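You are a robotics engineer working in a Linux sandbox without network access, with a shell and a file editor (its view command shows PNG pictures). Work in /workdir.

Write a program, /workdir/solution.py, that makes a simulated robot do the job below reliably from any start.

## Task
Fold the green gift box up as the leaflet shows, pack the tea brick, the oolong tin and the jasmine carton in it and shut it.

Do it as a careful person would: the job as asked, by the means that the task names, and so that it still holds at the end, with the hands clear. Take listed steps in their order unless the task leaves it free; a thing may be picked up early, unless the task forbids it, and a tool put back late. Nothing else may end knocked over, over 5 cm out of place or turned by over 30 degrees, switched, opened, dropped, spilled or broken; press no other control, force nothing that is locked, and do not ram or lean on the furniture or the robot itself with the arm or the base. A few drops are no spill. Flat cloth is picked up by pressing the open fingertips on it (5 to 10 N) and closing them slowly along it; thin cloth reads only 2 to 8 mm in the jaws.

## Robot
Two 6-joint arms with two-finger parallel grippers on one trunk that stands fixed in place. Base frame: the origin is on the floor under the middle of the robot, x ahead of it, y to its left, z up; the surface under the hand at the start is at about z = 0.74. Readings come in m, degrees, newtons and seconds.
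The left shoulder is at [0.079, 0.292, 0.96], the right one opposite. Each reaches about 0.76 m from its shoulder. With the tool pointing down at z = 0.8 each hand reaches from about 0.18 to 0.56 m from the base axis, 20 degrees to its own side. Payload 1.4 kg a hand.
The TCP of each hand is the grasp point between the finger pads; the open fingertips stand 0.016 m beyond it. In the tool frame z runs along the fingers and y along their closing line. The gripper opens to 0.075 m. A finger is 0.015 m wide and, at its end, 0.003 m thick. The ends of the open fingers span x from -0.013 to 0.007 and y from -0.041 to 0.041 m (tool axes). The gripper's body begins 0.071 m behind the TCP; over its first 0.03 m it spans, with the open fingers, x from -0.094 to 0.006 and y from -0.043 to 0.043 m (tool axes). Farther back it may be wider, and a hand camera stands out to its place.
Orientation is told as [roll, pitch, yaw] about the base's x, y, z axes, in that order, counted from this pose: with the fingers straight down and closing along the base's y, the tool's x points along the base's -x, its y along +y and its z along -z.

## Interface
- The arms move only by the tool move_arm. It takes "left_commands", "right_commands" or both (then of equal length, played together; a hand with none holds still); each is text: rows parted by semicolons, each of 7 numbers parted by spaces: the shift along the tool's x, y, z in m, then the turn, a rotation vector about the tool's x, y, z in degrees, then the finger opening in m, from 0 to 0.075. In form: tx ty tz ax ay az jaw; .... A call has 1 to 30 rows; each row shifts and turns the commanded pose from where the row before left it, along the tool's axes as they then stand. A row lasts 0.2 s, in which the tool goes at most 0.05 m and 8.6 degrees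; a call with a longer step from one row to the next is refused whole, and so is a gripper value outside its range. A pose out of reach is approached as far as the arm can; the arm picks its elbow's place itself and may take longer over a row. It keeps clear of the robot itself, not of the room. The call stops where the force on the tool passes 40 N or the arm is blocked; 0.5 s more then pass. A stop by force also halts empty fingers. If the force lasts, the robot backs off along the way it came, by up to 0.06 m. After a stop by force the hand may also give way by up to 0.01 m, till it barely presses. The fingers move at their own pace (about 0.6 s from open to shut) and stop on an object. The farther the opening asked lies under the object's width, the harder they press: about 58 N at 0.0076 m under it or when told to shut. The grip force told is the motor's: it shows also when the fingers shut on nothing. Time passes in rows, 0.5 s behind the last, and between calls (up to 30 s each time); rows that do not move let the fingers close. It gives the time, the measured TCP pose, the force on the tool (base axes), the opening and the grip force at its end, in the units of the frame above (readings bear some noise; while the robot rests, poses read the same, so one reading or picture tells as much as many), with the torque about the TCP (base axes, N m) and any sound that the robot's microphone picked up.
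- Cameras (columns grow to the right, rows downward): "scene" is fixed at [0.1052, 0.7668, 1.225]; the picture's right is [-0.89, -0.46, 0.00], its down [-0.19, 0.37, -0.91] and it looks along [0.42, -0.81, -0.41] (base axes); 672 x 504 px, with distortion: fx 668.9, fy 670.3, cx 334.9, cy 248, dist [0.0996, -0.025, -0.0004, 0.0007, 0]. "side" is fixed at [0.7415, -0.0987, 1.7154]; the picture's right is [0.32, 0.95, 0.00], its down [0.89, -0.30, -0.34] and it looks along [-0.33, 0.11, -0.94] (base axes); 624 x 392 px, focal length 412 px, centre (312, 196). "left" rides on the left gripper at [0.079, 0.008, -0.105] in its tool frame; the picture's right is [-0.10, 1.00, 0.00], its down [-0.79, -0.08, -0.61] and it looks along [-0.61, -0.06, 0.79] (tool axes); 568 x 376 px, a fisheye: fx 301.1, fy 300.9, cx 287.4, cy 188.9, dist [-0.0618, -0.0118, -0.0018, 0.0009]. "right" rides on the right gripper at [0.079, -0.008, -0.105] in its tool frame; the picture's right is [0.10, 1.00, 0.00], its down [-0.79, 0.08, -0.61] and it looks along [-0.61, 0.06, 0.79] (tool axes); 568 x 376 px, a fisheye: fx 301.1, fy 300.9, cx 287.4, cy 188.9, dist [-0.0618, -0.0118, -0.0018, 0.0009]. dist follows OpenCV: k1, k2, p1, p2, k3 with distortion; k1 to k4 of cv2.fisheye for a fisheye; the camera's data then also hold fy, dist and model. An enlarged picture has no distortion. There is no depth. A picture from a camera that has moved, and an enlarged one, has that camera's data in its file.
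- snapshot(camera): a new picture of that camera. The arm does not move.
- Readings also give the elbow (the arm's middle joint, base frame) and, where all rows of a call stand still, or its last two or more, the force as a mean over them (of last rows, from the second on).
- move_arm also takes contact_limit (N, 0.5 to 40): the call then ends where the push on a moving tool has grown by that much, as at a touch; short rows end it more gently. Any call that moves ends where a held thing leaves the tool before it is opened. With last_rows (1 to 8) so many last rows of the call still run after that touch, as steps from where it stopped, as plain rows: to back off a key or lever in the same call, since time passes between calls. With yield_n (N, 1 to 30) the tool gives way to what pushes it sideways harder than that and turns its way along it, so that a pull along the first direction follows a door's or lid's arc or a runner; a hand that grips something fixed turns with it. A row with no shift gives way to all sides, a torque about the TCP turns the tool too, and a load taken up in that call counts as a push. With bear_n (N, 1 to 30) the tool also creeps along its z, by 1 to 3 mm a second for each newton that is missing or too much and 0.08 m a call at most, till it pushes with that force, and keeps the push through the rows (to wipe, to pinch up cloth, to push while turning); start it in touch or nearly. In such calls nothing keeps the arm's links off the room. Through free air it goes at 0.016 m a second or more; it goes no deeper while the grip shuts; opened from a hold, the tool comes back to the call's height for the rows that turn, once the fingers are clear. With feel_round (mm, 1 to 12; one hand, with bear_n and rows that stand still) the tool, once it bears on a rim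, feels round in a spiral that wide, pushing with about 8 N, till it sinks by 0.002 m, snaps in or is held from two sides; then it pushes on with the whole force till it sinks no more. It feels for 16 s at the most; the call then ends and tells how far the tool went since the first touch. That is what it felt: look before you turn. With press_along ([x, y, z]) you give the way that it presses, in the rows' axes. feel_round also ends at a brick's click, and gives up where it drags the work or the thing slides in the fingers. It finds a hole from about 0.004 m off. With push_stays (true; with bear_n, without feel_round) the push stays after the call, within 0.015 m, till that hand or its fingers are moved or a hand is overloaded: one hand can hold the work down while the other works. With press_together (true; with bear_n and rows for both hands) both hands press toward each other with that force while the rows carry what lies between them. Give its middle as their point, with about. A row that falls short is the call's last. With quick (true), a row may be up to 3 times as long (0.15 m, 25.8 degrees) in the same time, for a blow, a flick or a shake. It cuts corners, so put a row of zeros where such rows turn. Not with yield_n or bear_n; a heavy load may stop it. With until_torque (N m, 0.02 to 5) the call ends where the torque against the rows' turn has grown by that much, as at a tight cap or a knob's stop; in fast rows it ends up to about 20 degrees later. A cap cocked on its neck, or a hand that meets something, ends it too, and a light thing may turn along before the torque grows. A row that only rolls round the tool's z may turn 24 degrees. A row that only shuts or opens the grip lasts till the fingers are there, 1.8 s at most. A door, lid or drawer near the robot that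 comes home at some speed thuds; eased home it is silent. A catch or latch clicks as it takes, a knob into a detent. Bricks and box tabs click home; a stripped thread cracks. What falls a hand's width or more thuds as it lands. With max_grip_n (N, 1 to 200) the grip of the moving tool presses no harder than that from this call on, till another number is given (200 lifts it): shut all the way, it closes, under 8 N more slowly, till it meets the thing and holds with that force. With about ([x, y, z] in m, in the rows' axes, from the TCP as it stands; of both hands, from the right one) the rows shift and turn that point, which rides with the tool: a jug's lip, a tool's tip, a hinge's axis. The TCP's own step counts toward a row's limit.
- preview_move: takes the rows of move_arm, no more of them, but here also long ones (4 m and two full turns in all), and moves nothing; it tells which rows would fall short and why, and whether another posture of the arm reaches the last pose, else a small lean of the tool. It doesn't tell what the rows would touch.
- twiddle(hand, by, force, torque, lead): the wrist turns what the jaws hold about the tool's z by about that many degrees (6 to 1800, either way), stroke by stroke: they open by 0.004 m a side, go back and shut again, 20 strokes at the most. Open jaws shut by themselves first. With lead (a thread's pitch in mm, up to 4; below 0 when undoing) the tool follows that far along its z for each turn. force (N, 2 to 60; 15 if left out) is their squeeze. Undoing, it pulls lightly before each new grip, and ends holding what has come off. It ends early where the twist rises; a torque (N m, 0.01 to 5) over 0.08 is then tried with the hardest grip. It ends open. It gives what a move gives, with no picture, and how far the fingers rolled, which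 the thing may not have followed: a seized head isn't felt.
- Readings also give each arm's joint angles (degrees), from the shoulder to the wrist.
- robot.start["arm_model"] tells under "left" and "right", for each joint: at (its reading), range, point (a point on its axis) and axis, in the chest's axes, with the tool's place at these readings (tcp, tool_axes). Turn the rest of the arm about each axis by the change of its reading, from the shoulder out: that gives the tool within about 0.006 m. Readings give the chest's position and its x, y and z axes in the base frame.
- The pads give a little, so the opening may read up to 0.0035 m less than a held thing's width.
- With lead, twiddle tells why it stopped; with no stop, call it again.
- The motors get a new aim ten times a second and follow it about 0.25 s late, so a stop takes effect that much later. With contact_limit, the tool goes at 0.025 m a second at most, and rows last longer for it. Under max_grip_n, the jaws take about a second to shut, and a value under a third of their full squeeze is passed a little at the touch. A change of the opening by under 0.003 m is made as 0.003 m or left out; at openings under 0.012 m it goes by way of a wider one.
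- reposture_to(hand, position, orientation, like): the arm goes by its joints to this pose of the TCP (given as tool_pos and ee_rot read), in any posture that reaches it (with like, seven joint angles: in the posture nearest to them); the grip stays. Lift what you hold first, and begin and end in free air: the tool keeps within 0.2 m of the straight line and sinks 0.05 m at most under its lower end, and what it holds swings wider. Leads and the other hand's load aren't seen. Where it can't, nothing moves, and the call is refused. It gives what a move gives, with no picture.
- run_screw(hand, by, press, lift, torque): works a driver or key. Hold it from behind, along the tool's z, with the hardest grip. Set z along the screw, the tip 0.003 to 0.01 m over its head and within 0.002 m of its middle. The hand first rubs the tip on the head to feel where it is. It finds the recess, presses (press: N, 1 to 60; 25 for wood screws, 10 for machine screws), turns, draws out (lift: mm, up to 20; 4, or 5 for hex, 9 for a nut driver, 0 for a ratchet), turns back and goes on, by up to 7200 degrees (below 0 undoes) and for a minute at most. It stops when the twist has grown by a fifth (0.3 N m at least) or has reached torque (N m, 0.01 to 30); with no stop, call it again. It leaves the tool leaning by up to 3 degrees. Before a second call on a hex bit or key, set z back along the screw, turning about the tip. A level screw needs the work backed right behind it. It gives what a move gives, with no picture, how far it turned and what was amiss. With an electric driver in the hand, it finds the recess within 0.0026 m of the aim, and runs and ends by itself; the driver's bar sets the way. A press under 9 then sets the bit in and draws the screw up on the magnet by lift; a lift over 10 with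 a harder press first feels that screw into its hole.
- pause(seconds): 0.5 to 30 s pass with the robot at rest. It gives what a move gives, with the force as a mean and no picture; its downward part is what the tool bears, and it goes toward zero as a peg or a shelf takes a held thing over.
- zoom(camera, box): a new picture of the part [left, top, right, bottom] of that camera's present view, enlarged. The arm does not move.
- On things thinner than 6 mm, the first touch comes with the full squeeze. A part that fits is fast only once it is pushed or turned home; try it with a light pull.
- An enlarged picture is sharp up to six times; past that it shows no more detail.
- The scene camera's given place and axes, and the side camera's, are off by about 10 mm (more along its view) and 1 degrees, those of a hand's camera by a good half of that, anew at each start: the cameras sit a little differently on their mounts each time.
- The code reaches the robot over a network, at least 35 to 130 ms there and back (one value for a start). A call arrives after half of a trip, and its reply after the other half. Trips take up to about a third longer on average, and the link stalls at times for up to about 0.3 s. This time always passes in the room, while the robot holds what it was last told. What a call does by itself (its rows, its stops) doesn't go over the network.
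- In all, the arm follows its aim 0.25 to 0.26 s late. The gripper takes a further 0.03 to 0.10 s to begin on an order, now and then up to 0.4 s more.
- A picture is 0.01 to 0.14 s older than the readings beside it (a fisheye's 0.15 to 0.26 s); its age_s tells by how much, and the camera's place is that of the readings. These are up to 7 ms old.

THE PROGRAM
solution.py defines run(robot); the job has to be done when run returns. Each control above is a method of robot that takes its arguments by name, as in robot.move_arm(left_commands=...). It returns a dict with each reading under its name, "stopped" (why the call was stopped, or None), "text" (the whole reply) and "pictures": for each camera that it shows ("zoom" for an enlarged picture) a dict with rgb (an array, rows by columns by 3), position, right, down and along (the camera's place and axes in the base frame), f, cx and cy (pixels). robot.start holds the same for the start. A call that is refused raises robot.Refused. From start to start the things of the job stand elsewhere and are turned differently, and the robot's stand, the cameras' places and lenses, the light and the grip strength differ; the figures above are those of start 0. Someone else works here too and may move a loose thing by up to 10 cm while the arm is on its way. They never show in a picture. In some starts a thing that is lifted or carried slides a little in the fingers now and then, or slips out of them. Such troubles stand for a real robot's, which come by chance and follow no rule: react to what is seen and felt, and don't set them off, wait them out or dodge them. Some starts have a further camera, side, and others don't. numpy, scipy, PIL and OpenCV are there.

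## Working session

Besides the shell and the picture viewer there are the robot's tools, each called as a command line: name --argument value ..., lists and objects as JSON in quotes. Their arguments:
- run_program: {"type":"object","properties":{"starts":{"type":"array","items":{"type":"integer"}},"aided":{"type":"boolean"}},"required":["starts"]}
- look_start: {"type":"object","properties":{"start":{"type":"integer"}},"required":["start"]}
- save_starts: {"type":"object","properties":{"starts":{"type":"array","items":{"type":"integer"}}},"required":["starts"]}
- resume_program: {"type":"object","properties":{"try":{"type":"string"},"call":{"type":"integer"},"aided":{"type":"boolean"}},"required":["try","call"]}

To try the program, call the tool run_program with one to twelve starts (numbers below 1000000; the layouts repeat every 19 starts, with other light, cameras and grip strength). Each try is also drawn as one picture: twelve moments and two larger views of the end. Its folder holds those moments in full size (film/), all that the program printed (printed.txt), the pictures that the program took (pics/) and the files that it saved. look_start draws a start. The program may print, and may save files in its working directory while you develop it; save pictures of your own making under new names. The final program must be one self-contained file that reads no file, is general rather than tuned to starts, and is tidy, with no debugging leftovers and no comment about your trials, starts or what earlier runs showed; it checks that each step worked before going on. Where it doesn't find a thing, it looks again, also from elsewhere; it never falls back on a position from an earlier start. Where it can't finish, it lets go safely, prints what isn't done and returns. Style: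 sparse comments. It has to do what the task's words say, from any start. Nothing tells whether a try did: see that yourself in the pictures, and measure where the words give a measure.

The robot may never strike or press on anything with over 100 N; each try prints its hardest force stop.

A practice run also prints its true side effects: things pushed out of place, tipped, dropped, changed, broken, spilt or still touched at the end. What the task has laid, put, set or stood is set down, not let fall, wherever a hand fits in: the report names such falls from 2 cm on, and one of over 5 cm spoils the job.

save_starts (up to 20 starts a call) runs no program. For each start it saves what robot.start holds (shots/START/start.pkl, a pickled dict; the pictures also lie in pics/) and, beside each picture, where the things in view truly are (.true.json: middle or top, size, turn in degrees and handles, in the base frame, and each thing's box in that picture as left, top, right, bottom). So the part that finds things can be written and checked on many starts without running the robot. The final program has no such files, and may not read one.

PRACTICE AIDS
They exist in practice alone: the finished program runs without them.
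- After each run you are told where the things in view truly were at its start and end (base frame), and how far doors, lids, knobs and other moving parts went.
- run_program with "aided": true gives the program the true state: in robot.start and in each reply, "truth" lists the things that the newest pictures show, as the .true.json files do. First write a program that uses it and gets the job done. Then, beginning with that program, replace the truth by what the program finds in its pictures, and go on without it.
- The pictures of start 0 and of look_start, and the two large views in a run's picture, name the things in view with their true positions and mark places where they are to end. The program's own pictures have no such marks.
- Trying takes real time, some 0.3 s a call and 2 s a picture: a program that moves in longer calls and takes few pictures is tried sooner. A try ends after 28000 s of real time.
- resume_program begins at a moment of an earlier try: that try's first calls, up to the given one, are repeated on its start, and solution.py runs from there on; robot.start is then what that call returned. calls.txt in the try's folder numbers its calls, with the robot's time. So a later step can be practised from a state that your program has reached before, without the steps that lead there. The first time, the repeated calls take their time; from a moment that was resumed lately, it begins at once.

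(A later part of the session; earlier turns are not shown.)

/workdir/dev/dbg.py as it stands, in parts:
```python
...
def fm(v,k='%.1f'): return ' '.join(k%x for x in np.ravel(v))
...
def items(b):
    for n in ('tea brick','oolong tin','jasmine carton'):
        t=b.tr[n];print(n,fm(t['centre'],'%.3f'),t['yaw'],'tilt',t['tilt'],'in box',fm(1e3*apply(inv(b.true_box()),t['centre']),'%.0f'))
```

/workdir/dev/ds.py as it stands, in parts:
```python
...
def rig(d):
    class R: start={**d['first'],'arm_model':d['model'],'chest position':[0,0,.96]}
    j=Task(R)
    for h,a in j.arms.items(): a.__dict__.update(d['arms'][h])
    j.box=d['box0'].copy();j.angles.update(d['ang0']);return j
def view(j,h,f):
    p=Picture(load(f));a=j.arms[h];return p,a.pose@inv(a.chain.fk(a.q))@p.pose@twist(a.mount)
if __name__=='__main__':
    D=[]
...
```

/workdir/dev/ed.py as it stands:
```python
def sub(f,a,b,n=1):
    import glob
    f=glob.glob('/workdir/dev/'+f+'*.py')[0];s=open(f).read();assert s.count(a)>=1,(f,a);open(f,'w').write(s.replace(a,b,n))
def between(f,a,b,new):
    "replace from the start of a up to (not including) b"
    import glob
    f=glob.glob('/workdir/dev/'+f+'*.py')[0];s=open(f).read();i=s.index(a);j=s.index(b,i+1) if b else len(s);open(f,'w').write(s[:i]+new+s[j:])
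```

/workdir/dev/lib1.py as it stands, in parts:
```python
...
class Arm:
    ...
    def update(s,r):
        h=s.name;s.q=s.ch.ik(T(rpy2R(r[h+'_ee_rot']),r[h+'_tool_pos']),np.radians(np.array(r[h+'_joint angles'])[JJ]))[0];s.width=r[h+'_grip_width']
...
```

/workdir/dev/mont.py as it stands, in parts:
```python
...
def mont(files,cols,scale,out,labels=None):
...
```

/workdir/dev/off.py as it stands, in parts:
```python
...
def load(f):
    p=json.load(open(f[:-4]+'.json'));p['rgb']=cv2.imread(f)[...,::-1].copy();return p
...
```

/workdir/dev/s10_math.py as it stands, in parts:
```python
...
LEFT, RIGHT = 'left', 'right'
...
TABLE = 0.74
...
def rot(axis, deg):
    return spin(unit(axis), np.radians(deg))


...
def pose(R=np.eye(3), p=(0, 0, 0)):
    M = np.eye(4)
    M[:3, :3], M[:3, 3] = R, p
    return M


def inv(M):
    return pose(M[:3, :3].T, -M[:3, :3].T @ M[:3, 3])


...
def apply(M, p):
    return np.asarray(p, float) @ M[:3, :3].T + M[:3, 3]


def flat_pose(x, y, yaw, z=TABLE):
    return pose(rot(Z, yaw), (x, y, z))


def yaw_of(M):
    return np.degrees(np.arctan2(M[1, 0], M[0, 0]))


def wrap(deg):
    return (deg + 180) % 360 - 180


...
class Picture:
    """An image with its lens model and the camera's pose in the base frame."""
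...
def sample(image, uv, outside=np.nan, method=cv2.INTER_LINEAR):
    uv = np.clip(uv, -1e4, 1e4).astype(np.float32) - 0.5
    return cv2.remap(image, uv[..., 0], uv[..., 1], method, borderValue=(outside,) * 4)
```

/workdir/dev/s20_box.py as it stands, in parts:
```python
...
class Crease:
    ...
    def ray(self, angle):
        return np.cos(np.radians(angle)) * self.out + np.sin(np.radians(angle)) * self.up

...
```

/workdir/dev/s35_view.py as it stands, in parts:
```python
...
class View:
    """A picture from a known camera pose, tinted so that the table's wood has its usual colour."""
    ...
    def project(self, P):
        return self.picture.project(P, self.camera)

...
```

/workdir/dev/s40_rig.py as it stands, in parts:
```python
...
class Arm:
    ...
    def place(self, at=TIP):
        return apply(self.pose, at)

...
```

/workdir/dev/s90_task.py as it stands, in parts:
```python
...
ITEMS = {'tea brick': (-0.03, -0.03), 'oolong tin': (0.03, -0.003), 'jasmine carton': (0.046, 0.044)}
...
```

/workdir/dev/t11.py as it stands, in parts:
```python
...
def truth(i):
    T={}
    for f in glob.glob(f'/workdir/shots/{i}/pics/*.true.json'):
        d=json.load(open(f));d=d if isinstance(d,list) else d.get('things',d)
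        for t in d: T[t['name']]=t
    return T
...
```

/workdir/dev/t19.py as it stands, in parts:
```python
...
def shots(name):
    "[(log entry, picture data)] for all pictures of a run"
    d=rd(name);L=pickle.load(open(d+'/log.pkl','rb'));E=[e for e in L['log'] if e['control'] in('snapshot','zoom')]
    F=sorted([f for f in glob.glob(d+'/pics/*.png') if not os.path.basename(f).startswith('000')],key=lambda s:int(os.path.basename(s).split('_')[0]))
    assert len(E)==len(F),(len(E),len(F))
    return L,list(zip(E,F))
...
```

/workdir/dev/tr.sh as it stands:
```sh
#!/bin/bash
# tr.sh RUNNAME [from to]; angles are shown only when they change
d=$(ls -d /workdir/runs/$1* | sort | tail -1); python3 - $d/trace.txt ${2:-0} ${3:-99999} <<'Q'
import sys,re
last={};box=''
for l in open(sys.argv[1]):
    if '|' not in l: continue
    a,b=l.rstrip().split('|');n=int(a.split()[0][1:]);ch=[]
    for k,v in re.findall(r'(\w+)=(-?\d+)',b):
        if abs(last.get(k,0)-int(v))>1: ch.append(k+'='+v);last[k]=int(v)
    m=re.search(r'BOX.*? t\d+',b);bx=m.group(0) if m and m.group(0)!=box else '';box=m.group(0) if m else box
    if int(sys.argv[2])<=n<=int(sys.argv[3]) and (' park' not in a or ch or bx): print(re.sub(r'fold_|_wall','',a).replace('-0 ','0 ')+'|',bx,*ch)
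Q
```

View /workdir/view/a.png

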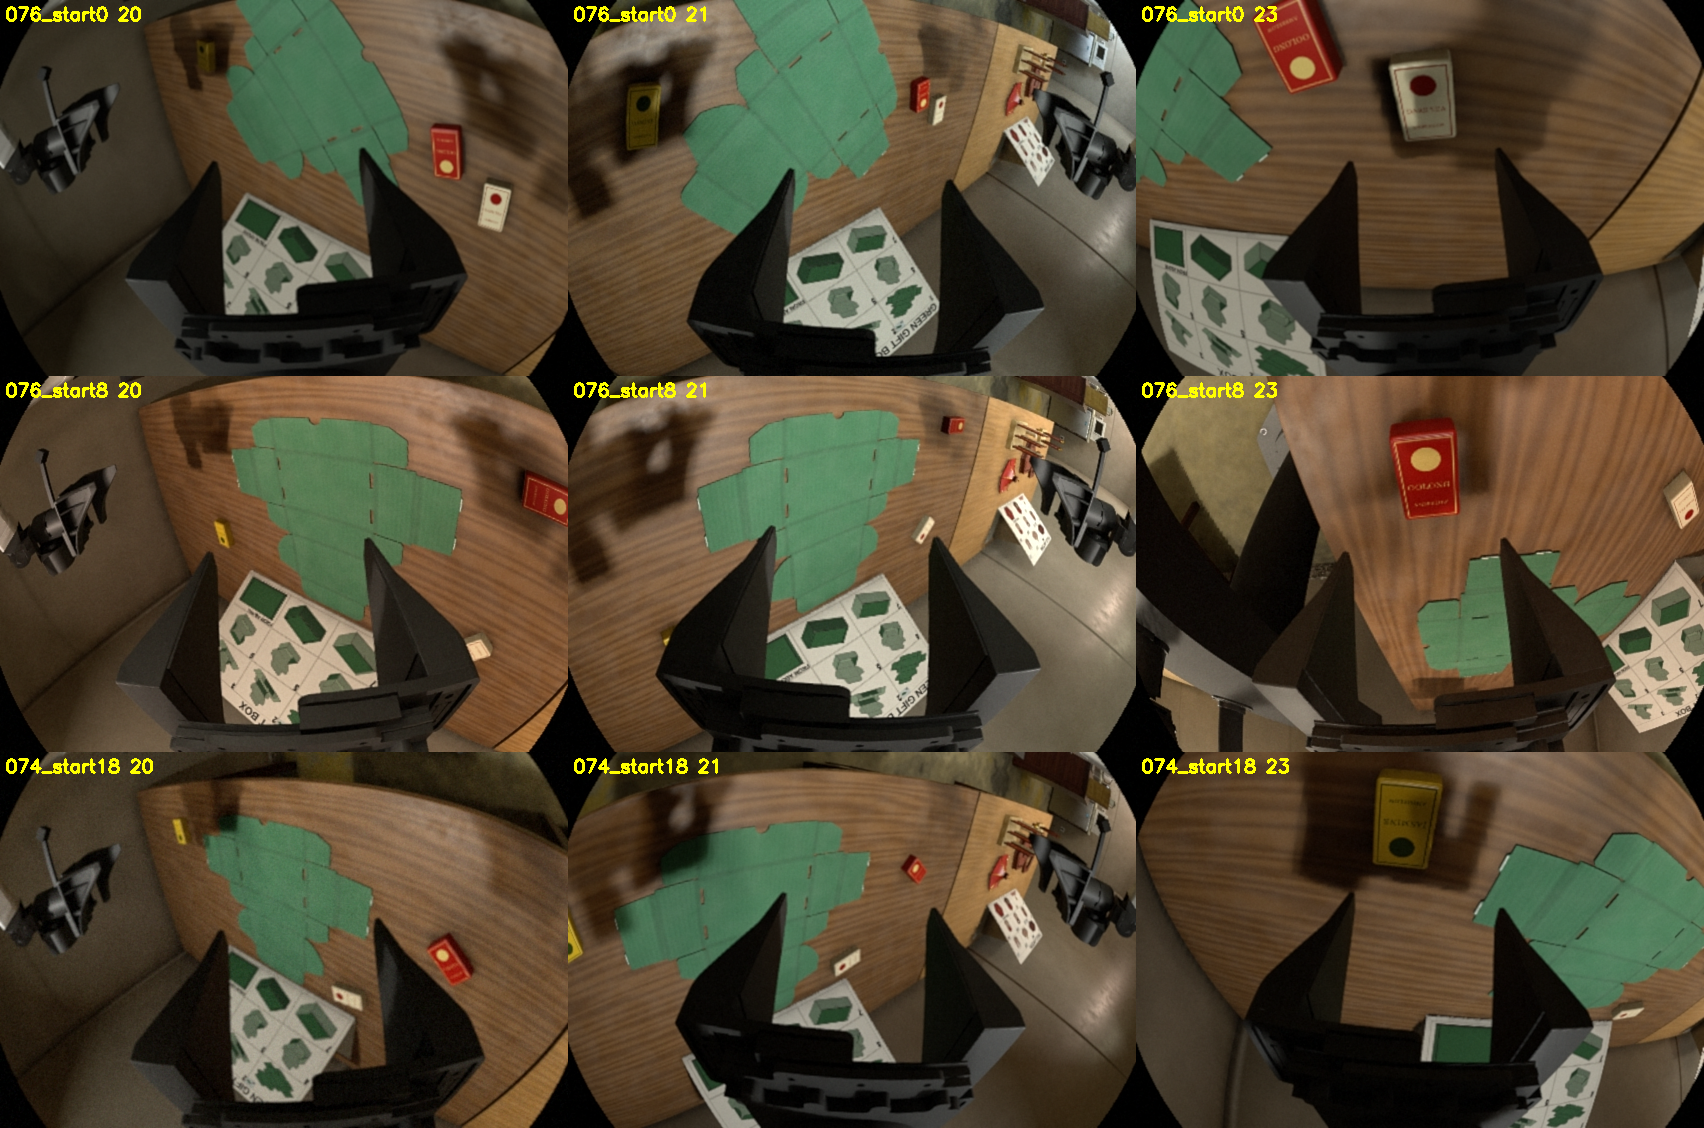

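```bash
cd /workdir/dev; cat > di.py <<'E'
from t19 import *
from ds import rig,view
def frames(name):
    "snapshots of a run, with corrected cameras and the true items"
    L,S=shots(name);out=[];log={e['n']:e for e in L['log']}
    fix=[e['extra']['fix'] for e in L['log'] if 'fix' in e['extra']];fix=fix[0] if fix else np.zeros(3)
    for e,f in S:
        if e['n']<19 and e['args']['camera']!='scene': continue
        T={t['name']:t for t in e['reply'].get('truth') or []}
        out.append(dict(run=name,n=e['n'],cam=e['args']['camera'],kind=e['control'],f=f,arms=e['arms'],box0=e['box'],ang0=e['extra']['angles'],fix=fix,live={n:T[n] for n in ITEMS if n in T},items={n:e['extra']['tr'][n] for n in ITEMS if n in e['extra']['tr']},model=L['model'],first=L['log'][0]['reply'],believed=e['extra'].get('items',{})))
    return out
def mkview(d):
    j=rig(d);h=d['cam']
    if h not in j.arms: p=Picture(load(d['f']));return j,View(p,p.pose)
    p,cam=view(j,h,d['f']);return j,View(p,cam,inv(j.arms[h].pose)@cam)
def tpose(d,n):
    t=d['items'][n];return flat_pose(*(np.array(t['centre'])+d['fix'])[:2],t['yaw'],t['foot_top_z'][0])
if __name__=='__main__':
    D=[]
    for r in sorted(glob.glob('/workdir/runs/07[1346]_*')):
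        try: D+=frames(os.path.basename(r))
        except Exception as e: print(r,repr(e))
    pickle.dump(D,open('frames.pkl','wb'));print(len(D))
    P=[]
    for i in range(19):
        T={}
        for f in glob.glob(f'/workdir/shots/{i}/pics/*.true.json'):
            x=json.load(open(f));x=x if isinstance(x,list) else x.get('things',x.get('truth'))
            T.update({t['name']:t for t in x})
        print(i,*[fm(T[n]['centre'][:2],'%.2f')+' %.0f |'%T[n]['yaw'] for n in ITEMS if n in T],[n for n in T if 'green' not in n and n not in ITEMS] if i<2 else '')
E
python3 di.py
```

```text
1645
0 0.49 0.31 99 | 0.44 0.22 -76 | 0.35 -0.28 75 | []
1 0.42 0.20 -94 | 0.40 0.28 -149 | 0.46 -0.50 97 | []
2 0.27 0.40 121 | 0.30 0.26 94 | 0.43 -0.25 -177 | 
3 0.50 0.20 -110 | 0.39 0.18 -169 | 0.39 -0.37 -69 | 
4 0.24 0.31 79 | 0.36 0.47 177 | 0.26 -0.30 59 | 
5 0.38 0.36 10 | 0.60 0.38 175 | 0.43 -0.23 30 | 
6 0.31 0.18 -125 | 0.49 0.21 -126 | 0.47 -0.43 -38 | 
7 0.29 0.39 -87 | 0.52 0.42 96 | 0.51 -0.27 -119 | 
8 0.62 0.31 -127 | 0.34 0.34 2 | 0.61 -0.30 -91 | 
9 0.35 0.38 164 | 0.49 0.23 -77 | 0.32 -0.30 -86 | 
10 0.54 0.24 44 | 0.28 0.28 -34 | 0.23 -0.26 -2 | 
11 0.44 0.24 -59 | 0.32 0.44 135 | 0.37 -0.31 163 | 
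12 0.54 0.26 -2 | 0.65 0.22 87 | 0.55 -0.30 -167 | 
13 0.40 0.36 27 | 0.37 0.45 110 | 0.34 -0.18 -150 | 
14 0.46 0.31 76 | 0.36 0.35 99 | 0.31 -0.15 -27 | 
15 0.38 0.29 -161 | 0.50 0.22 -68 | 0.28 -0.49 -74 | 
16 0.37 0.32 -80 | 0.62 0.28 -4 | 0.48 -0.37 85 | 
17 0.28 0.35 -100 | 0.38 0.38 112 | 0.33 -0.22 -103 | 
18 0.68 0.08 -168 | 0.50 0.24 143 | 0.42 -0.41 -86 | 
```

```bash
cd /workdir/dev; cat > t40.py <<'E'
from di import *
D=pickle.load(open('frames.pkl','rb'));rng=np.random.default_rng(0)
ims=[];lab=[]
cand=[(d,n) for d in D if d['kind']=='snapshot' and d['cam']!='side' for n in d['live']]
sel=[cand[i] for i in rng.choice(len(cand),400,replace=False)]
C={n:[] for n in ITEMS}
for d,n in sel:
    j,v=mkview(d);M=tpose(d,n)
    if np.abs(apply(inv(j.box),M[:3,3])[:2]).max()<.08 and d['n']>100: continue
    g=np.stack(np.meshgrid(np.arange(-.05,.05,.001),np.arange(-.06,.06,.001),[.021]),-1)[:,:,0]
    uv=v.project(apply(M,g));fr=sample(v.free,uv,0)
    if fr[30:90,35:65].mean()<.95: continue
    im=sample(v.rgb,uv,0)
    if len(ims)<96: ims.append(np.clip(im[...,::-1]*1.2,0,255).astype(np.uint8))
    C[n].append(np.median(im[45:75,42:58].reshape(-1,3),0))
mont(ims,16,1,'/workdir/view/a.png')
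for n,c in C.items():
    c=np.array(c)+3;print(n,len(c),'r/g',np.percentile(np.log(c[:,0]/c[:,1]),[2,10,50,90,98]),'b/g',np.percentile(np.log(c[:,2]/c[:,1]),[2,10,50,90,98]),'sum',np.percentile(c.sum(1),[2,10,50,90,98]))
E
python3 t40.py
```

```text
tea brick 73 r/g [0.1093 0.1204 0.1717 0.239  0.2953] b/g [-0.3979 -0.3083 -0.2389 -0.1846 -0.1371] sum [265.8113 336.7738 547.2289 690.4849 742.7649]
oolong tin 65 r/g [0.5187 0.6284 1.0052 1.4757 1.6527] b/g [-0.7135 -0.6341 -0.5051 -0.3707 -0.288 ] sum [162.8974 248.3648 283.933  307.6653 328.0702]
jasmine carton 72 r/g [-0.2956  0.203   0.2459  0.3845  0.4891] b/g [-1.9794 -1.6812 -1.2429 -0.8181 -0.5036] sum [ 93.2794 119.0857 294.4368 401.9505 457.4374]
```

View /workdir/view/a.png

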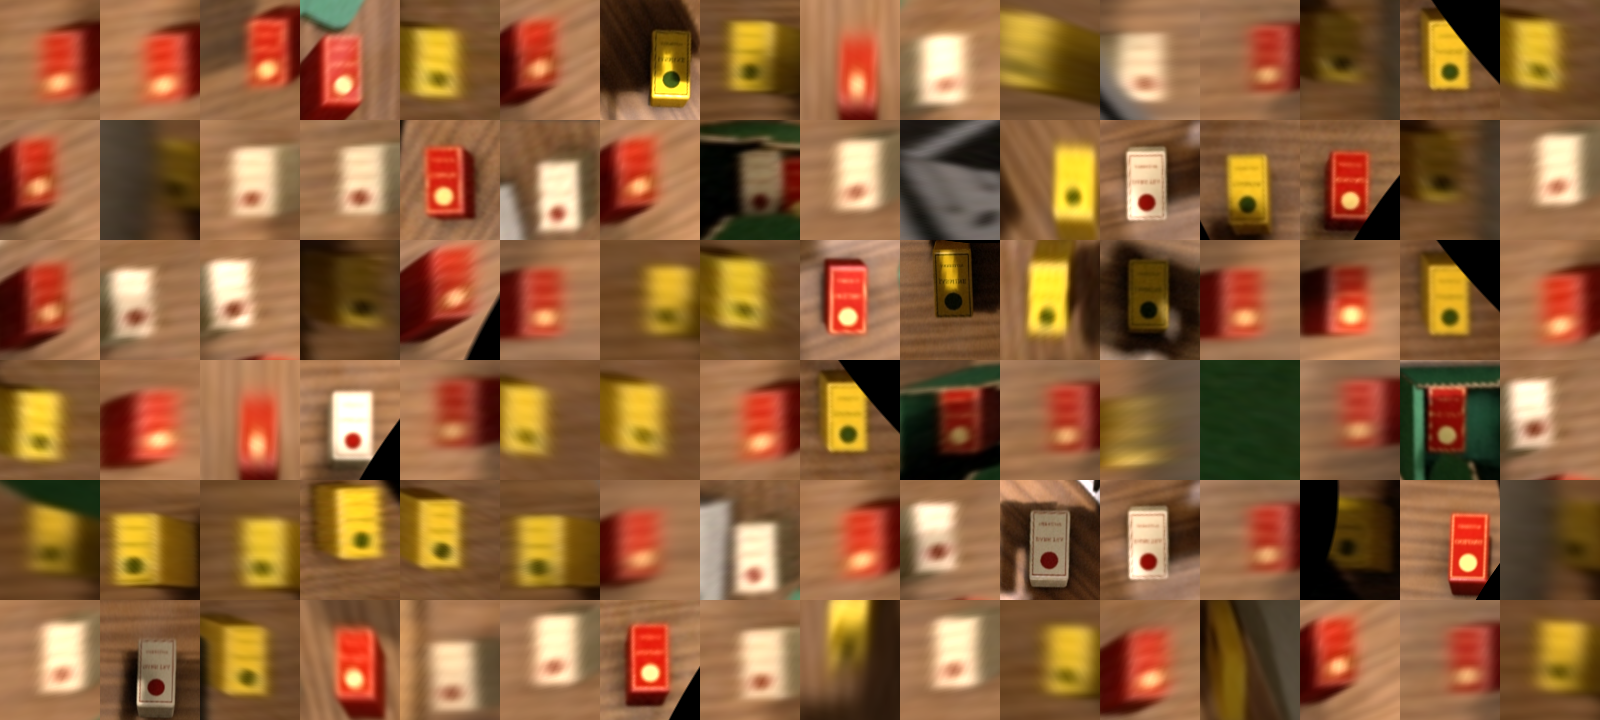

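```bash
cd /workdir/dev; cp -r /workdir/dev/s[0-9]*_*.py /workdir/bak/; cat > s37_items.py <<'E'
ITEM_HEIGHT = 0.021
ITEM_FACE = np.array([(0.02, 0.035), (-0.02, 0.035), (-0.02, -0.035), (0.02, -0.035)])
ITEM_COLOURS = {'tea brick': ('cream', 'red'), 'oolong tin': ('red', 'cream'), 'jasmine carton': ('yellow', 'dark')}


def tints(rgb):
    """How well each pixel shows each of the teas' colours, from -1 to 1, in light or shade."""
    r, g, b = np.log(rgb + 3).transpose(2, 0, 1)
    red, blue, bright = r - g, b - g, np.log(rgb.sum(2) + 20)
    contrast = bright - cv2.blur(bright, (len(rgb) // 4, len(rgb) // 4))
    shades = {'red': (red - 0.6) / 0.15,
              'yellow': np.minimum((-0.72 - blue) / 0.15, (0.6 - red) / 0.1),
              'cream': np.minimum((0.6 - red + blue) / 0.08 + contrast * 2, np.minimum(red, -blue) / 0.05),
              'dark': (0.12 - red) / 0.1}
    return {name: np.clip(shade, -1, 1) for name, shade in shades.items()}


def match_item(view, name, middle, reach, cell):
    """The best place for the item within reach of the middle, and how well it matches there, up to 1."""
    half = int(0.07 / cell)
    steps = np.arange(-half - int(reach / cell), half + int(reach / cell) + 1) * cell
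    top = middle + ITEM_HEIGHT * Z
    uv = view.project(np.stack(np.meshgrid(steps, steps, [0]), -1)[:, :, 0] + top)
    seen = tints(sample(view.rgb, uv, 0))
    body, dot = (seen[colour] * sample(view.free, uv, 0) for colour in ITEM_COLOURS[name])
    sight = view.camera[:3, 3] - middle
    foot, best = sight[:2] * min(ITEM_HEIGHT / sight[2], 0.025 / np.linalg.norm(sight[:2])), (-1, None)
    for yaw in range(0, 360, 10 if cell > 0.002 else 3):
        R = rot(Z, yaw)[:2, :2]
        pixels = lambda P: np.round((P / cell + half) * 16).astype(np.int32)
        solid, spot = np.zeros((2, 2 * half + 1, 2 * half + 1), np.float32)
        cv2.fillConvexPoly(solid, cv2.convexHull(pixels(np.r_[ITEM_FACE @ R.T, ITEM_FACE @ R.T + foot])), 1, shift=4)
        cv2.circle(spot, tuple(pixels(R @ (0, 0.017)).tolist()), int(0.008 / cell * 16), 1, -1, shift=4)
        rim = cv2.dilate(solid, np.ones((half // 7 * 2 + 1,) * 2, np.uint8)) - solid
        score = (cv2.matchTemplate(body, 0.5 * (solid - spot) / (solid - spot).sum() - 0.3 * rim / rim.sum(), cv2.TM_CCORR)
                 + cv2.matchTemplate(dot, 0.2 * spot / spot.sum(), cv2.TM_CCORR))
        _, merit, _, (i, j) = cv2.minMaxLoc(score)
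        if merit > best[0]:
            best = merit, flat_pose(middle[0] + steps[i + half], middle[1] + steps[j + half], yaw, middle[2])
    return best


E
cat > t41.py <<'E'
from di import *
import time
D=pickle.load(open('frames.pkl','rb'));rng=np.random.default_rng(0)
ims=[];lab=[]
for d in D:
    if d['kind']!='snapshot' or d['cam'] not in (LEFT,RIGHT): continue
    j=rig(d);a=j.arms[d['cam']]
    if a.place()[2]>TABLE+.13: continue
    n=min(d['items'],key=lambda n:np.linalg.norm(tpose(d,n)[:3,3]-a.place()));T=tpose(d,n)
    if np.linalg.norm(T[:3,3]-a.place())>.15: continue
    j,v=mkview(d);t=time.time();s0,M=match_item(v,n,np.r_[a.place()[:2],TABLE],.13,.004);s,M=match_item(v,n,M[:3,3],.015,.001)
    e=apply(inv(T),M[:3,3])*1e3
    print(d['run'][:3]+d['run'][9:],d['n'],n[:3],'%.2f %.2f'%(s0,s),fm(e[:2],'%.0f'),'%.0f'%wrap(yaw_of(M)-yaw_of(T)),end=' | ')
print('%.1fs'%(time.time()-t))
E
OMP_NUM_THREADS=1 python3 t41.py
```

```text
0710 23 tea 0.53 0.64 4 2 0 | 0710 35 jas 0.67 0.77 -6 -8 0 | 0710 47 ool 0.34 0.37 -2 2 1 | 07316 25 jas 0.56 0.66 -6 8 -1 | 07316 37 tea 0.57 0.66 -5 7 -1 | 07316 49 ool 0.44 0.47 1 -34 172 | 07318 25 jas 0.63 0.70 6 -15 -1 | 07318 37 ool 0.33 0.42 -12 -3 -5 | 07318 49 tea 0.22 0.21 87 -100 147 | 0732 25 tea 0.41 0.48 6 3 2 | 0732 37 ool 0.42 0.55 2 0 -1 | 0732 49 jas 0.59 0.69 -4 3 -0 | 0740 23 tea 0.51 0.62 2 -2 0 | 0740 35 jas 0.70 0.78 -2 -8 0 | 0740 47 ool 0.35 0.36 2 -33 -176 | 0740 477 tea 0.48 0.60 6 3 0 | 0740 507 ool 0.49 0.57 -6 -2 1 | 0740 537 jas 0.64 0.77 -5 -6 0 | 07410 23 ool 0.55 0.66 -4 -3 4 | 07410 35 jas 0.47 0.52 3 -4 179 | 07410 47 tea 0.60 0.70 -1 3 1 | 07410 446 tea 0.58 0.70 6 10 1 | 07410 464 ool 0.28 0.43 -2 -9 2 | 07410 482 jas 0.65 0.70 1 13 0 | 07416 23 jas 0.60 0.66 -7 8 -1 | 07416 33 jas 0.57 0.68 -4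 8 0 | 07416 45 tea 0.55 0.65 -5 6 -4 | 07416 57 ool 0.42 0.46 8 -32 172 | 07416 461 tea 0.56 0.61 -8 4 -2 | 07416 479 ool 0.33 0.39 -2 8 2 | 07416 497 jas 0.54 0.62 -4 12 -1 | 07418 23 jas 0.64 0.70 16 -17 -4 | 07418 35 ool 0.33 0.42 -20 3 -5 | 07418 47 tea 0.20 0.20 88 -96 147 | 07418 57 tea 0.20 0.16 109 -74 158 | 0747 23 tea 0.59 0.71 -6 -1 -3 | 0747 35 jas 0.60 0.67 2 -2 -1 | 0747 431 tea 0.63 0.70 -6 0 -3 | 0747 449 ool 0.33 0.39 3 -7 0 | 0747 467 jas 0.51 0.55 3 -2 0 | 0760 23 tea 0.54 0.64 2 -2 0 | 0760 35 jas 0.66 0.76 -4 -7 3 | 0760 47 ool 0.34 0.38 4 -34 -176 | 0760 391 tea 0.52 0.59 7 3 1 | 0760 410 ool 0.38 0.45 -36 -23 -3 | 0760 419 ool 0.31 0.34 1 -46 -168 | 0760 438 jas 0.65 0.79 -5 -7 0 | 0760 471 jas 0.67 0.77 -7 -6 -1 | 07613 26 tea 0.50 0.60 7 -1 -3 | 07613 38 jas 0.68 0.75 4 -7 0 | 07613 431 tea 0.41 0.53 -0 -9 -5 | 07613 450 ool 0.35 0.41 -1 -13 -5 | 07613 469 jas 0.52 0.62 3 -17 1 | 0763 31 jas 0.53 0.63 3 -4 0 | 0763 43 tea 0.52 0.63 7 4 -1 | 0763 55 ool 0.42 0.44 5 34 1 | 0764 23 tea 0.27 0.32 134 -55 -136 | 0764 35 tea 0.59 0.70 3 5 -2 | 0764 47 jas 0.60 0.70 -2 -7 1 | 0764 400 tea 0.51 0.70 9 11 2 | 0764 419 ool 0.42 0.56 11 -9 0 | 0764 438 jas 0.61 0.69 -2 -12 1 | 0765 23 ool 0.35 0.43 4 -27 -1 | 0765 35 ool 0.41 0.45 23 0 1 | 0765 45 tea 0.42 0.50 -17 36 -106 | 0765 57 jas 0.68 0.74 21 2 3 | 0765 67 jas 0.16 0.20 -25 9 -163 | 0765 77 jas 0.13 0.18 -25 10 -165 | 0765 87 jas 0.14 0.17 23 -9 16 | 0765 97 jas 0.17 0.20 -22 16 -169 | 0768 23 ool 0.42 0.53 -5 0 -2 | 0768 35 tea 0.35 0.36 33 -35 76 | 0768 47 jas 0.47 0.49 -0 -22 -2 | 0768 489 tea 0.58 0.65 -3 -5 2 | 0768 508 ool 0.44 0.52 3 -3 -2 | 0768 527 jas 0.65 0.69 4 1 -1 | 0.6s
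```

```bash
cd /workdir/dev; cat > t42.py <<'E'
from di import *
D=pickle.load(open('frames.pkl','rb'))
ims=[]
for a in sys.argv[1:]:
    r,k=a.split(':')[:2];d=[d for d in D if d['run'][:3]+d['run'][9:]==r and d['n']==int(k)][0]
    j,v=mkview(d)
    if a.count(':')==2: n=[n for n in ITEMS if n.startswith(a.split(':')[2])][0]
    else: n=min(d['items'],key=lambda n:np.linalg.norm(tpose(d,n)[:3,3]-j.arms[d['cam']].place()))
    T=tpose(d,n);st=np.arange(-85,86)*.001
    uv=v.project(np.stack(np.meshgrid(st,st,[0]),-1)[:,:,0]+T[:3,3]+.021*Z);im=sample(v.rgb,uv,0);S=tints(im);fr=sample(v.free,uv,0)
    ims+=[np.clip(im[...,::-1]*1.2,0,255).astype(np.uint8)]+[cv2.cvtColor((S[c]*fr*127+128).astype(np.uint8),cv2.COLOR_GRAY2BGR) for c in ITEM_COLOURS[n]]
mont(ims,9,1,'/workdir/view/a.png')
E
python3 t42.py 0710:47 07316:49 07318:49 0732:25 0740:47 0760:419 0764:23 0765:45 0765:67 0768:35 0768:47 0760:35
```

```text
(no output)
```

View /workdir/view/a.png

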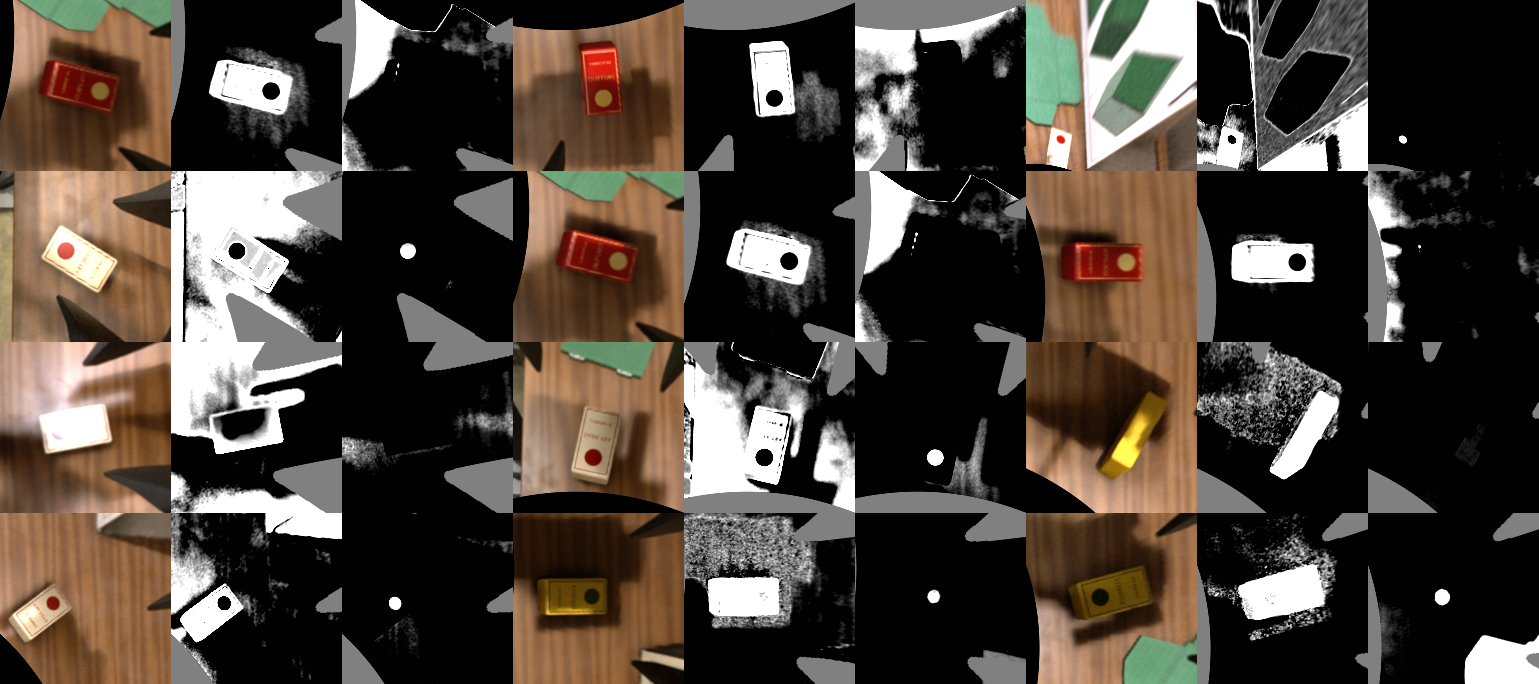

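```bash
cd /workdir/dev; cat > s37_items.py <<'E'
ITEM_HEIGHT = 0.021
ITEM_FACE = np.array([(0.02, 0.035), (-0.02, 0.035), (-0.02, -0.035), (0.02, -0.035)])


def stand_out(rgb, name):
    """A map in which this item is bright and its dot and the table are dark, in light or shade."""
    r, g, b = np.log(rgb + 5).transpose(2, 0, 1)
    if name == 'oolong tin':
        return np.clip(r - g, 0.4, 1.1)
    if name == 'jasmine carton':
        return np.clip(g - b - np.maximum(r - g - 0.4, 0), 0.5, 1.2)
    return np.minimum(r, b + 0.25)


def slopes(image):
    smooth = cv2.GaussianBlur(image, (0, 0), 1.)
    return np.stack([cv2.Sobel(smooth, -1, 1, 0), cv2.Sobel(smooth, -1, 0, 1)], -1) / 8


def match_item(view, name, middle, reach, cell):
    """How well the item's outline and dot match the view, up to 1, at their best place within reach of the middle."""
    half = int(0.06 / cell)
    steps = np.arange(-half - int(reach / cell), half + int(reach / cell) + 1) * cell
    uv = view.project(np.stack(np.meshgrid(steps, steps, [ITEM_HEIGHT]), -1)[:, :, 0] + middle)
    seen = slopes(stand_out(sample(view.rgb, uv, 0), name))
    seen *= (cv2.erode(sample(view.free, uv, 0), None) / np.hypot(np.linalg.norm(seen, axis=2), 0.05))[..., None]
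    sight, best = view.camera[:3, 3] - middle, (-1, None)
    foot = sight[:2] * min(ITEM_HEIGHT / sight[2], 0.018 / np.linalg.norm(sight[:2])) * (name != 'tea brick')
    pixels = lambda P: np.round((P / cell + half) * 16).astype(np.int32)
    for yaw in range(0, 360, 6 if cell > 0.002 else 3):
        R, (solid, dot) = rot(Z, yaw)[:2, :2], np.zeros((2, 2 * half + 1, 2 * half + 1), np.float32)
        cv2.fillConvexPoly(solid, cv2.convexHull(pixels(np.r_[ITEM_FACE @ R.T, ITEM_FACE @ R.T + foot] * (1 - cell / 0.06))), 1, shift=4)
        cv2.circle(dot, pixels(R @ (0, 0.017)).tolist(), int((0.009 / cell - 0.5) * 16), 1, -1, shift=4)
        template = sum(share * edge / np.linalg.norm(edge, axis=2).sum() for share, edge in ((0.75, slopes(solid)), (-0.25, slopes(dot))))
        _, merit, _, (i, j) = cv2.minMaxLoc(cv2.matchTemplate(seen, template, cv2.TM_CCORR))
        if merit > best[0]:
            best = merit, flat_pose(middle[0] + steps[i + half], middle[1] + steps[j + half], yaw, middle[2])
    return best


E
sed -i 's/,.13,.004)/,.13,.003)/; s/.015,.001)/.015,.0015)/' t41.py; OMP_NUM_THREADS=1 python3 t41.py; python3 - <<'E'
import sys;sys.path.insert(0,'/workdir/dev')
from di import *
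D=pickle.load(open('/workdir/dev/frames.pkl','rb'))
F=[d for d in D if d['run']=='073_start18' and d['n']==49]+[d for d in D if d['run']=='074_start18' and d['n'] in(47,57)]
for d in F: print(d['items']['tea brick'],rig(d).arms[d['cam']].place())
mont([d['f'] for d in F],3,1,'/workdir/view/a.png')
E
```

```text
0710 23 tea 0.80 0.91 4 4 0 | 0710 35 jas 0.81 0.75 -6 -10 0 | 0710 47 ool 0.81 0.72 -1 -1 1 | 07316 25 jas 0.80 0.73 -6 6 -1 | 07316 37 tea 0.74 0.85 -5 6 -1 | 07316 49 ool 0.74 0.64 4 -4 -2 | 07318 25 jas 0.78 0.73 5 -15 -1 | 07318 37 ool 0.82 0.72 -11 -4 -2 | 07318 49 tea 0.52 0.42 -6 -50 -12 | 0732 25 tea 0.74 0.83 6 4 2 | 0732 37 ool 0.80 0.72 3 -1 2 | 0732 49 jas 0.76 0.68 -4 5 -0 | 0740 23 tea 0.75 0.88 3 -0 0 | 0740 35 jas 0.81 0.74 -2 -8 0 | 0740 47 ool 0.81 0.72 1 4 1 | 0740 477 tea 0.78 0.73 7 3 0 | 0740 507 ool 0.81 0.77 -7 -1 1 | 0740 537 jas 0.84 0.80 -5 -6 0 | 07410 23 ool 0.80 0.70 -4 -3 1 | 07410 35 jas 0.68 0.71 3 -4 2 | 07410 47 tea 0.75 0.86 -1 6 1 | 07410 446 tea 0.84 0.82 6 13 1 | 07410 464 ool 0.73 0.71 -1 -10 2 | 07410 482 jas 0.80 0.75 0 13 0 | 07416 23 jas 0.78 0.73 -6 7 -1 | 07416 33 jas 0.77 0.70 -4 6 0 | 07416 45 tea 0.73 0.83 -5 5 -1 | 07416 57 ool 0.83 0.80 11 5 -2 | 07416 461 tea 0.82 0.80 -7 4 -2 | 07416 479 ool 0.79 0.74 -4 7 -1 | 07416 497 jas 0.58 0.52 -5 13 2 | 07418 23 jas 0.78 0.71 16 -16 -4 | 07418 35 ool 0.81 0.71 -20 3 -2 | 07418 47 tea 0.47 0.42 11 -31 135 | 07418 57 tea 0.51 0.39 16 -44 -4 | 0747 23 tea 0.84 0.85 -6 0 0 | 0747 35 jas 0.81 0.71 2 -3 -1 | 0747 431 tea 0.79 0.82 -5 -1 0 | 0747 449 ool 0.82 0.72 3 -5 0 | 0747 467 jas 0.77 0.72 4 -4 0 | 0760 23 tea 0.78 0.91 3 -0 0 | 0760 35 jas 0.80 0.74 -4 -7 0 | 0760 47 ool 0.82 0.72 2 2 1 | 0760 391 tea 0.78 0.72 9 4 1 | 0760 410 ool 0.84 0.76 -36 -23 0 | 0760 419 ool 0.81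 0.72 -7 -2 0 | 0760 438 jas 0.86 0.81 -5 -7 0 | 0760 471 jas 0.83 0.78 -6 -6 -1 | 07613 26 tea 0.73 0.76 7 0 -3 | 07613 38 jas 0.81 0.73 4 -6 0 | 07613 431 tea 0.68 0.65 1 -8 -2 | 07613 450 ool 0.81 0.78 -1 -13 -2 | 07613 469 jas 0.66 0.66 3 -16 -2 | 0763 31 jas 0.77 0.69 3 -4 0 | 0763 43 tea 0.85 0.91 7 2 2 | 0763 55 ool 0.81 0.78 6 8 1 | 0764 23 tea 0.63 0.71 -2 10 -1 | 0764 35 tea 0.89 0.87 4 7 1 | 0764 47 jas 0.66 0.65 -1 -7 1 | 0764 400 tea 0.81 0.78 9 12 2 | 0764 419 ool 0.82 0.78 12 -9 3 | 0764 438 jas 0.84 0.76 -2 -13 1 | 0765 23 ool 0.85 0.76 4 -26 2 | 0765 35 ool 0.86 0.79 23 -1 1 | 0765 45 tea 0.63 0.65 0 15 2 | 0765 57 jas 0.67 0.59 21 1 0 | 0765 67 jas 0.32 0.25 -34 16 -178 | 0765 77 jas 0.29 0.26 -33 1 -177 | 0765 87 jas 0.30 0.24 33 -3 1 | 0765 97 jas 0.32 0.25 -27 15 -163 | 0768 23 ool 0.77 0.72 -6 1 1 | 0768 35 tea 0.41 0.27 10 -49 -8 | 0768 47 jas 0.65 0.54 1 -24 -2 | 0768 489 tea 0.82 0.83 -4 -6 -1 | 0768 508 ool 0.85 0.80 3 -3 1 | 0768 527 jas 0.79 0.72 5 1 -1 | 0.5s
{'name': 'tea brick', 'centre': [0.684, 0.079, 0.75], 'size': [0.04, 0.07, 0.02], 'yaw': -168.0, 'tilt': 0, 'foot_top_z': [0.74, 0.76]} [0.6779 0.0887 0.8126]
{'name': 'tea brick', 'centre': [0.684, 0.079, 0.75], 'size': [0.04, 0.07, 0.02], 'yaw': -168.0, 'tilt': 0, 'foot_top_z': [0.74, 0.76]} [0.6729 0.0887 0.8013]
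{'name': 'tea brick', 'centre': [0.691, 0.067, 0.75], 'size': [0.04, 0.07, 0.02], 'yaw': -179.0, 'tilt': 0, 'foot_top_z': [0.74, 0.76]} [0.6797 0.0732 0.807 ]
```

View /workdir/view/a.png

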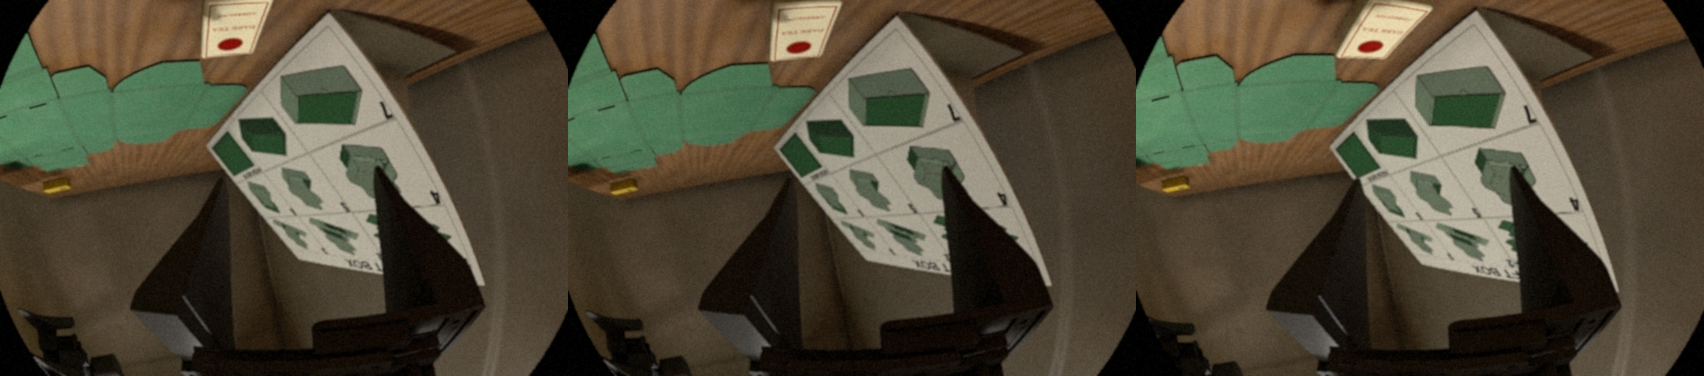

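```bash
cd /workdir/dev; python3 - <<'E'
from ed import *
sub('s37','def match_item(view, name, middle, reach, cell):','def match_item(view, name, middle, reach, cell=0.003, yaws=range(0, 360, 6)):')
sub('s37','for yaw in range(0, 360, 6 if cell > 0.002 else 3):','for yaw in yaws:')
E
cat > t43.py <<'E'
from di import *
import time
D=pickle.load(open('frames.pkl','rb'));k=0
for d in D:
    if d['kind']!='snapshot' or d['cam'] not in (LEFT,RIGHT): continue
    j=rig(d);a=j.arms[d['cam']]
    if a.place()[2]>TABLE+.13: continue
    n=min(d['items'],key=lambda n:np.linalg.norm(tpose(d,n)[:3,3]-a.place()));T=tpose(d,n)
    if np.linalg.norm(T[:3,3]-a.place())>.15 or d['run'][:3] not in ('076',) and 'start18' not in d['run']: continue
    j,v=mkview(d);s0,M=match_item(v,n,np.r_[a.place()[:2],TABLE],.13)
    top=M[:3,3]+ITEM_HEIGHT*Z;ray=top-v.camera[:3,3];ray/=ray[2];H=np.arange(-.024,.0181,.006)
    R=[match_item(v,n,M[:3,3]+h*ray,.009,.001,yaw_of(M)+np.arange(-4,5,2)) for h in H];s,M=max(R,key=lambda r:r[0])
    e=apply(inv(T),M[:3,3])*1e3
    print(d['run'][:3]+d['run'][9:],d['n'],n[:3],'%.2f'%s0,fm([r[0]*100 for r in R],'%.0f'),'|',fm(e,'%.0f'),'%.0f'%wrap(yaw_of(M)-yaw_of(T)),'pitch %.0f'%np.degrees(np.arccos(-a.pose[2,2])))
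E
OMP_NUM_THREADS=1 python3 t43.py
```

```text
07318 25 jas 0.78 43 56 67 71 65 58 50 40 | 6 -9 -6 -2 pitch 15
07318 37 ool 0.82 69 74 78 74 64 53 41 33 | -13 -13 -12 -1 pitch 15
07318 49 tea 0.52 24 27 27 31 34 30 27 23 | -22 -56 0 76 pitch 47
07418 23 jas 0.78 41 53 65 70 65 57 49 40 | 16 -10 -6 -4 pitch 15
07418 35 ool 0.81 70 75 79 74 63 49 38 33 | -21 -5 -12 -1 pitch 15
07418 47 tea 0.47 20 21 30 34 37 38 32 22 | 15 -40 6 140 pitch 46
07418 57 tea 0.51 24 30 33 42 30 34 31 28 | -5 -55 -6 91 pitch 47
0760 23 tea 0.78 74 84 90 93 91 78 58 41 | 2 -4 -6 1 pitch 15
0760 35 jas 0.80 57 66 73 72 65 55 46 35 | -4 -17 -12 -1 pitch 15
0760 47 ool 0.82 66 64 67 70 69 66 60 51 | 2 8 -6 2 pitch 15
0760 391 tea 0.78 74 79 79 80 72 59 46 34 | 7 -1 -6 1 pitch 30
0760 410 ool 0.84 62 68 80 79 64 55 46 37 | -34 -8 -12 2 pitch 30
0760 419 ool 0.81 61 66 71 75 66 57 46 37 | -6 6 -6 2 pitch 30
0760 438 jas 0.86 43 54 68 79 77 57 41 32 | -5 -14 -6 0 pitch 30
0760 471 jas 0.83 49 62 76 82 72 50 39 31 | -7 -13 -6 -1 pitch 30
07613 26 tea 0.73 58 63 68 77 77 64 50 42 | 7 -4 -6 -3 pitch 15
07613 38 jas 0.81 58 72 79 75 68 61 52 40 | 5 4 -12 0 pitch 15
07613 431 tea 0.68 66 56 60 67 61 55 39 36 | -0 -14 -6 -2 pitch 30
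07613 450 ool 0.81 57 62 76 82 71 57 46 35 | -2 -20 -6 -2 pitch 30
07613 469 jas 0.66 62 73 74 69 60 47 36 31 | 2 -3 -12 -3 pitch 30
0763 31 jas 0.77 56 64 69 68 62 58 50 41 | 3 5 -12 -1 pitch 15
0763 43 tea 0.85 68 70 69 82 92 89 73 53 | 7 3 0 2 pitch 15
0763 55 ool 0.81 59 63 63 72 72 65 55 48 | 6 8 0 -1 pitch 15
0764 23 tea 0.63 71 75 78 77 72 64 55 49 | -1 9 -12 -1 pitch 20
0764 35 tea 0.89 69 80 89 92 87 71 53 51 | 4 4 -6 1 pitch 15
0764 47 jas 0.66 41 38 50 61 64 59 52 47 | -0 -7 0 3 pitch 20
0764 400 tea 0.81 68 74 87 86 74 67 51 35 | 9 3 -12 2 pitch 30
0764 419 ool 0.82 56 56 64 75 72 56 43 33 | 12 -16 -6 3 pitch 30
0764 438 jas 0.84 47 58 73 78 69 51 35 31 | -2 -20 -6 1 pitch 30
0765 23 ool 0.85 63 73 79 77 68 54 41 35 | 3 -37 -12 3 pitch 16
0765 35 ool 0.86 64 64 68 78 75 65 56 49 | 24 -5 -6 1 pitch 15
0765 45 tea 0.63 62 65 71 66 66 57 46 45 | -0 10 -12 4 pitch 15
0765 57 jas 0.67 59 65 68 61 48 39 31 31 | 24 -8 -12 2 pitch 15
0765 67 jas 0.32 27 26 24 23 24 24 25 25 | -25 15 -24 -176 pitch 15
0765 77 jas 0.29 25 24 24 24 24 24 25 23 | -24 15 -24 -175 pitch 15
0765 87 jas 0.30 19 18 17 17 17 16 18 18 | 30 -23 -24 18 pitch 15
0765 97 jas 0.32 27 25 25 25 24 22 21 21 | -34 15 -24 -177 pitch 15
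0768 23 ool 0.77 66 63 72 73 65 53 41 33 | -5 -3 -6 0 pitch 15
0768 35 tea 0.41 66 47 32 23 25 23 17 14 | 17 -30 -24 -1 pitch 16
0768 47 jas 0.65 72 69 60 54 46 36 33 30 | -0 -5 -24 -1 pitch 14
0768 489 tea 0.82 73 74 78 87 78 60 48 42 | -4 1 -6 1 pitch 30
0768 508 ool 0.85 54 60 73 81 76 58 42 33 | 3 -9 -6 1 pitch 30
0768 527 jas 0.79 52 58 72 76 62 51 40 35 | 5 9 -6 -1 pitch 30
```

```bash
cd /workdir/dev; ./tr.sh 076_start0 405 470 | cut -c1-150; grep -l MOVED /workdir/runs/07*/printed.txt; python3 - <<'E'
import json,glob,numpy as np
F=sorted(glob.glob('/workdir/runs/076_start0*/pics/*.json'),key=lambda s:int(s.split('/')[-1].split('_')[0]))
i=[k for k,f in enumerate(F) if 'zoom' in f][0]
for f in F[i-1:i+1]: print(f[-14:],json.load(open(f)))
E
```

```text
#409 take:1053 l -407 -21 79 f 0 1 -1 g75 | 
#418 take:1053 l -349 14 79 f 0 1 -2 g75 | 
#420 take:1057 l -351 15 12 f 0 3 -6 g72 | 
#421 take:1058 l -350 14 8 f 0 3 -5 g72 | 
#422 take:1059 l -351 13 7 f 0 2 -4 g40 | 
#423 deliver:1101 l 28 -24 83 f 0 0 0 g40 | 
#424 deliver:1102 l 28 -15 77 f 0 0 0 g40 | 
#425 deliver:1103 l 30 -9 79 f 0 0 0 g40 | 
#426 deliver:1104 l 28 -12 14 f 0 0 0 g40 | 
#427 deliver:1107 l 1 -11 12 f 0 0 -2 g40 | 
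#428 release:1067 l -2 -11 12 f 0 0 0 g46 | 
#429 release:1068 l -5 -14 97 f 0 0 1 g46 | 
#437 take:1053 r 442 -3 80 f 0 1 -2 g75 | 
#439 take:1057 r 445 -2 12 f 0 2 -4 g72 | 
#440 take:1058 r 444 -3 9 f 0 2 -5 g72 | 
#441 take:1059 r 444 -4 7 f 0 2 -3 g39 | 
#442 deliver:1101 r 51 -24 83 f 0 -1 1 g38 | BOX -60 -0 -0 y0 t0
#443 deliver:1102 r 50 -15 76 f -1 0 1 g38 | BOX -63 1 -0 y1 t0
#444 deliver:1103 r 49 -12 77 f -1 0 1 g38 | BOX -64 1 -0 y1 t0
#445 deliver:1104 r 21 16 62 f -5 7 -21 g38 | BOX -93 28 -0 y1 t0
#446 carry:1082 r 25 14 83 f 0 -1 3 g38 | BOX -91 27 -0 y1 t0
#447 bring:1086 r 443 -5 90 f 0 1 -2 g38 | 
#448 bring:1087 r 453 13 26 f 0 5 -14 g38 | 
#449 release:1067 r 449 7 20 f 0 3 -8 g66 | 
#450 release:1068 r 443 -3 98 f 0 0 0 g66 | 
#458 turn_box:875 r 42 -54 102 f 0 0 0 g35 | 
#459 turn_box:876 r 41 -56 44 f 0 0 0 g35 | 
#460 turn_box:877 r 42 -54 42 f 0 0 0 g35 | 
#461 turn_box:878 r 41 -54 42 f 0 0 0 g2 | 
#462 turn_box:881 r 125 -87 41 f 0 0 1 g2 | BOX 82 -33 1 y1 t0
#463 turn_box:883 r 42 -56 41 f 0 0 2 g34 | BOX -5 -2 -0 y1 t0
#464 turn_box:884 r 42 -56 128 f 0 0 3 g34 | 
#470 take:1053 r 456 5 83 f 0 2 -3 g74 | 
/workdir/runs/074_start10/printed.txt
/workdir/runs/076_start0/printed.txt
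/workdir/runs/076_start13/printed.txt
/workdir/runs/076_start8/printed.txt
/128_left.json {'position': [0.2529, 0.2752, 1.0747], 'right': [0.1643, 0.7441, -0.6475], 'down': [0.7701, 0.3134, 0.5556], 'along': [0.6164, -0.5899, -0.5216], 'f': 301.1, 'cx': 287.4, 'cy': 188.9, 'fy': 300.9, 'dist': [-0.0618, -0.0118, -0.0018, 0.0009], 'model': 'fisheye', 'age_s': 0.198}
/129_zoom.json {'position': [0.2529, 0.2753, 1.0747], 'right': [0.1642, 0.7441, -0.6475], 'down': [0.7701, 0.3135, 0.5556], 'along': [0.6164, -0.5899, -0.5216], 'f': 641.4, 'cx': 266.7, 'cy': 518.4, 'age_s': 0.218}
```

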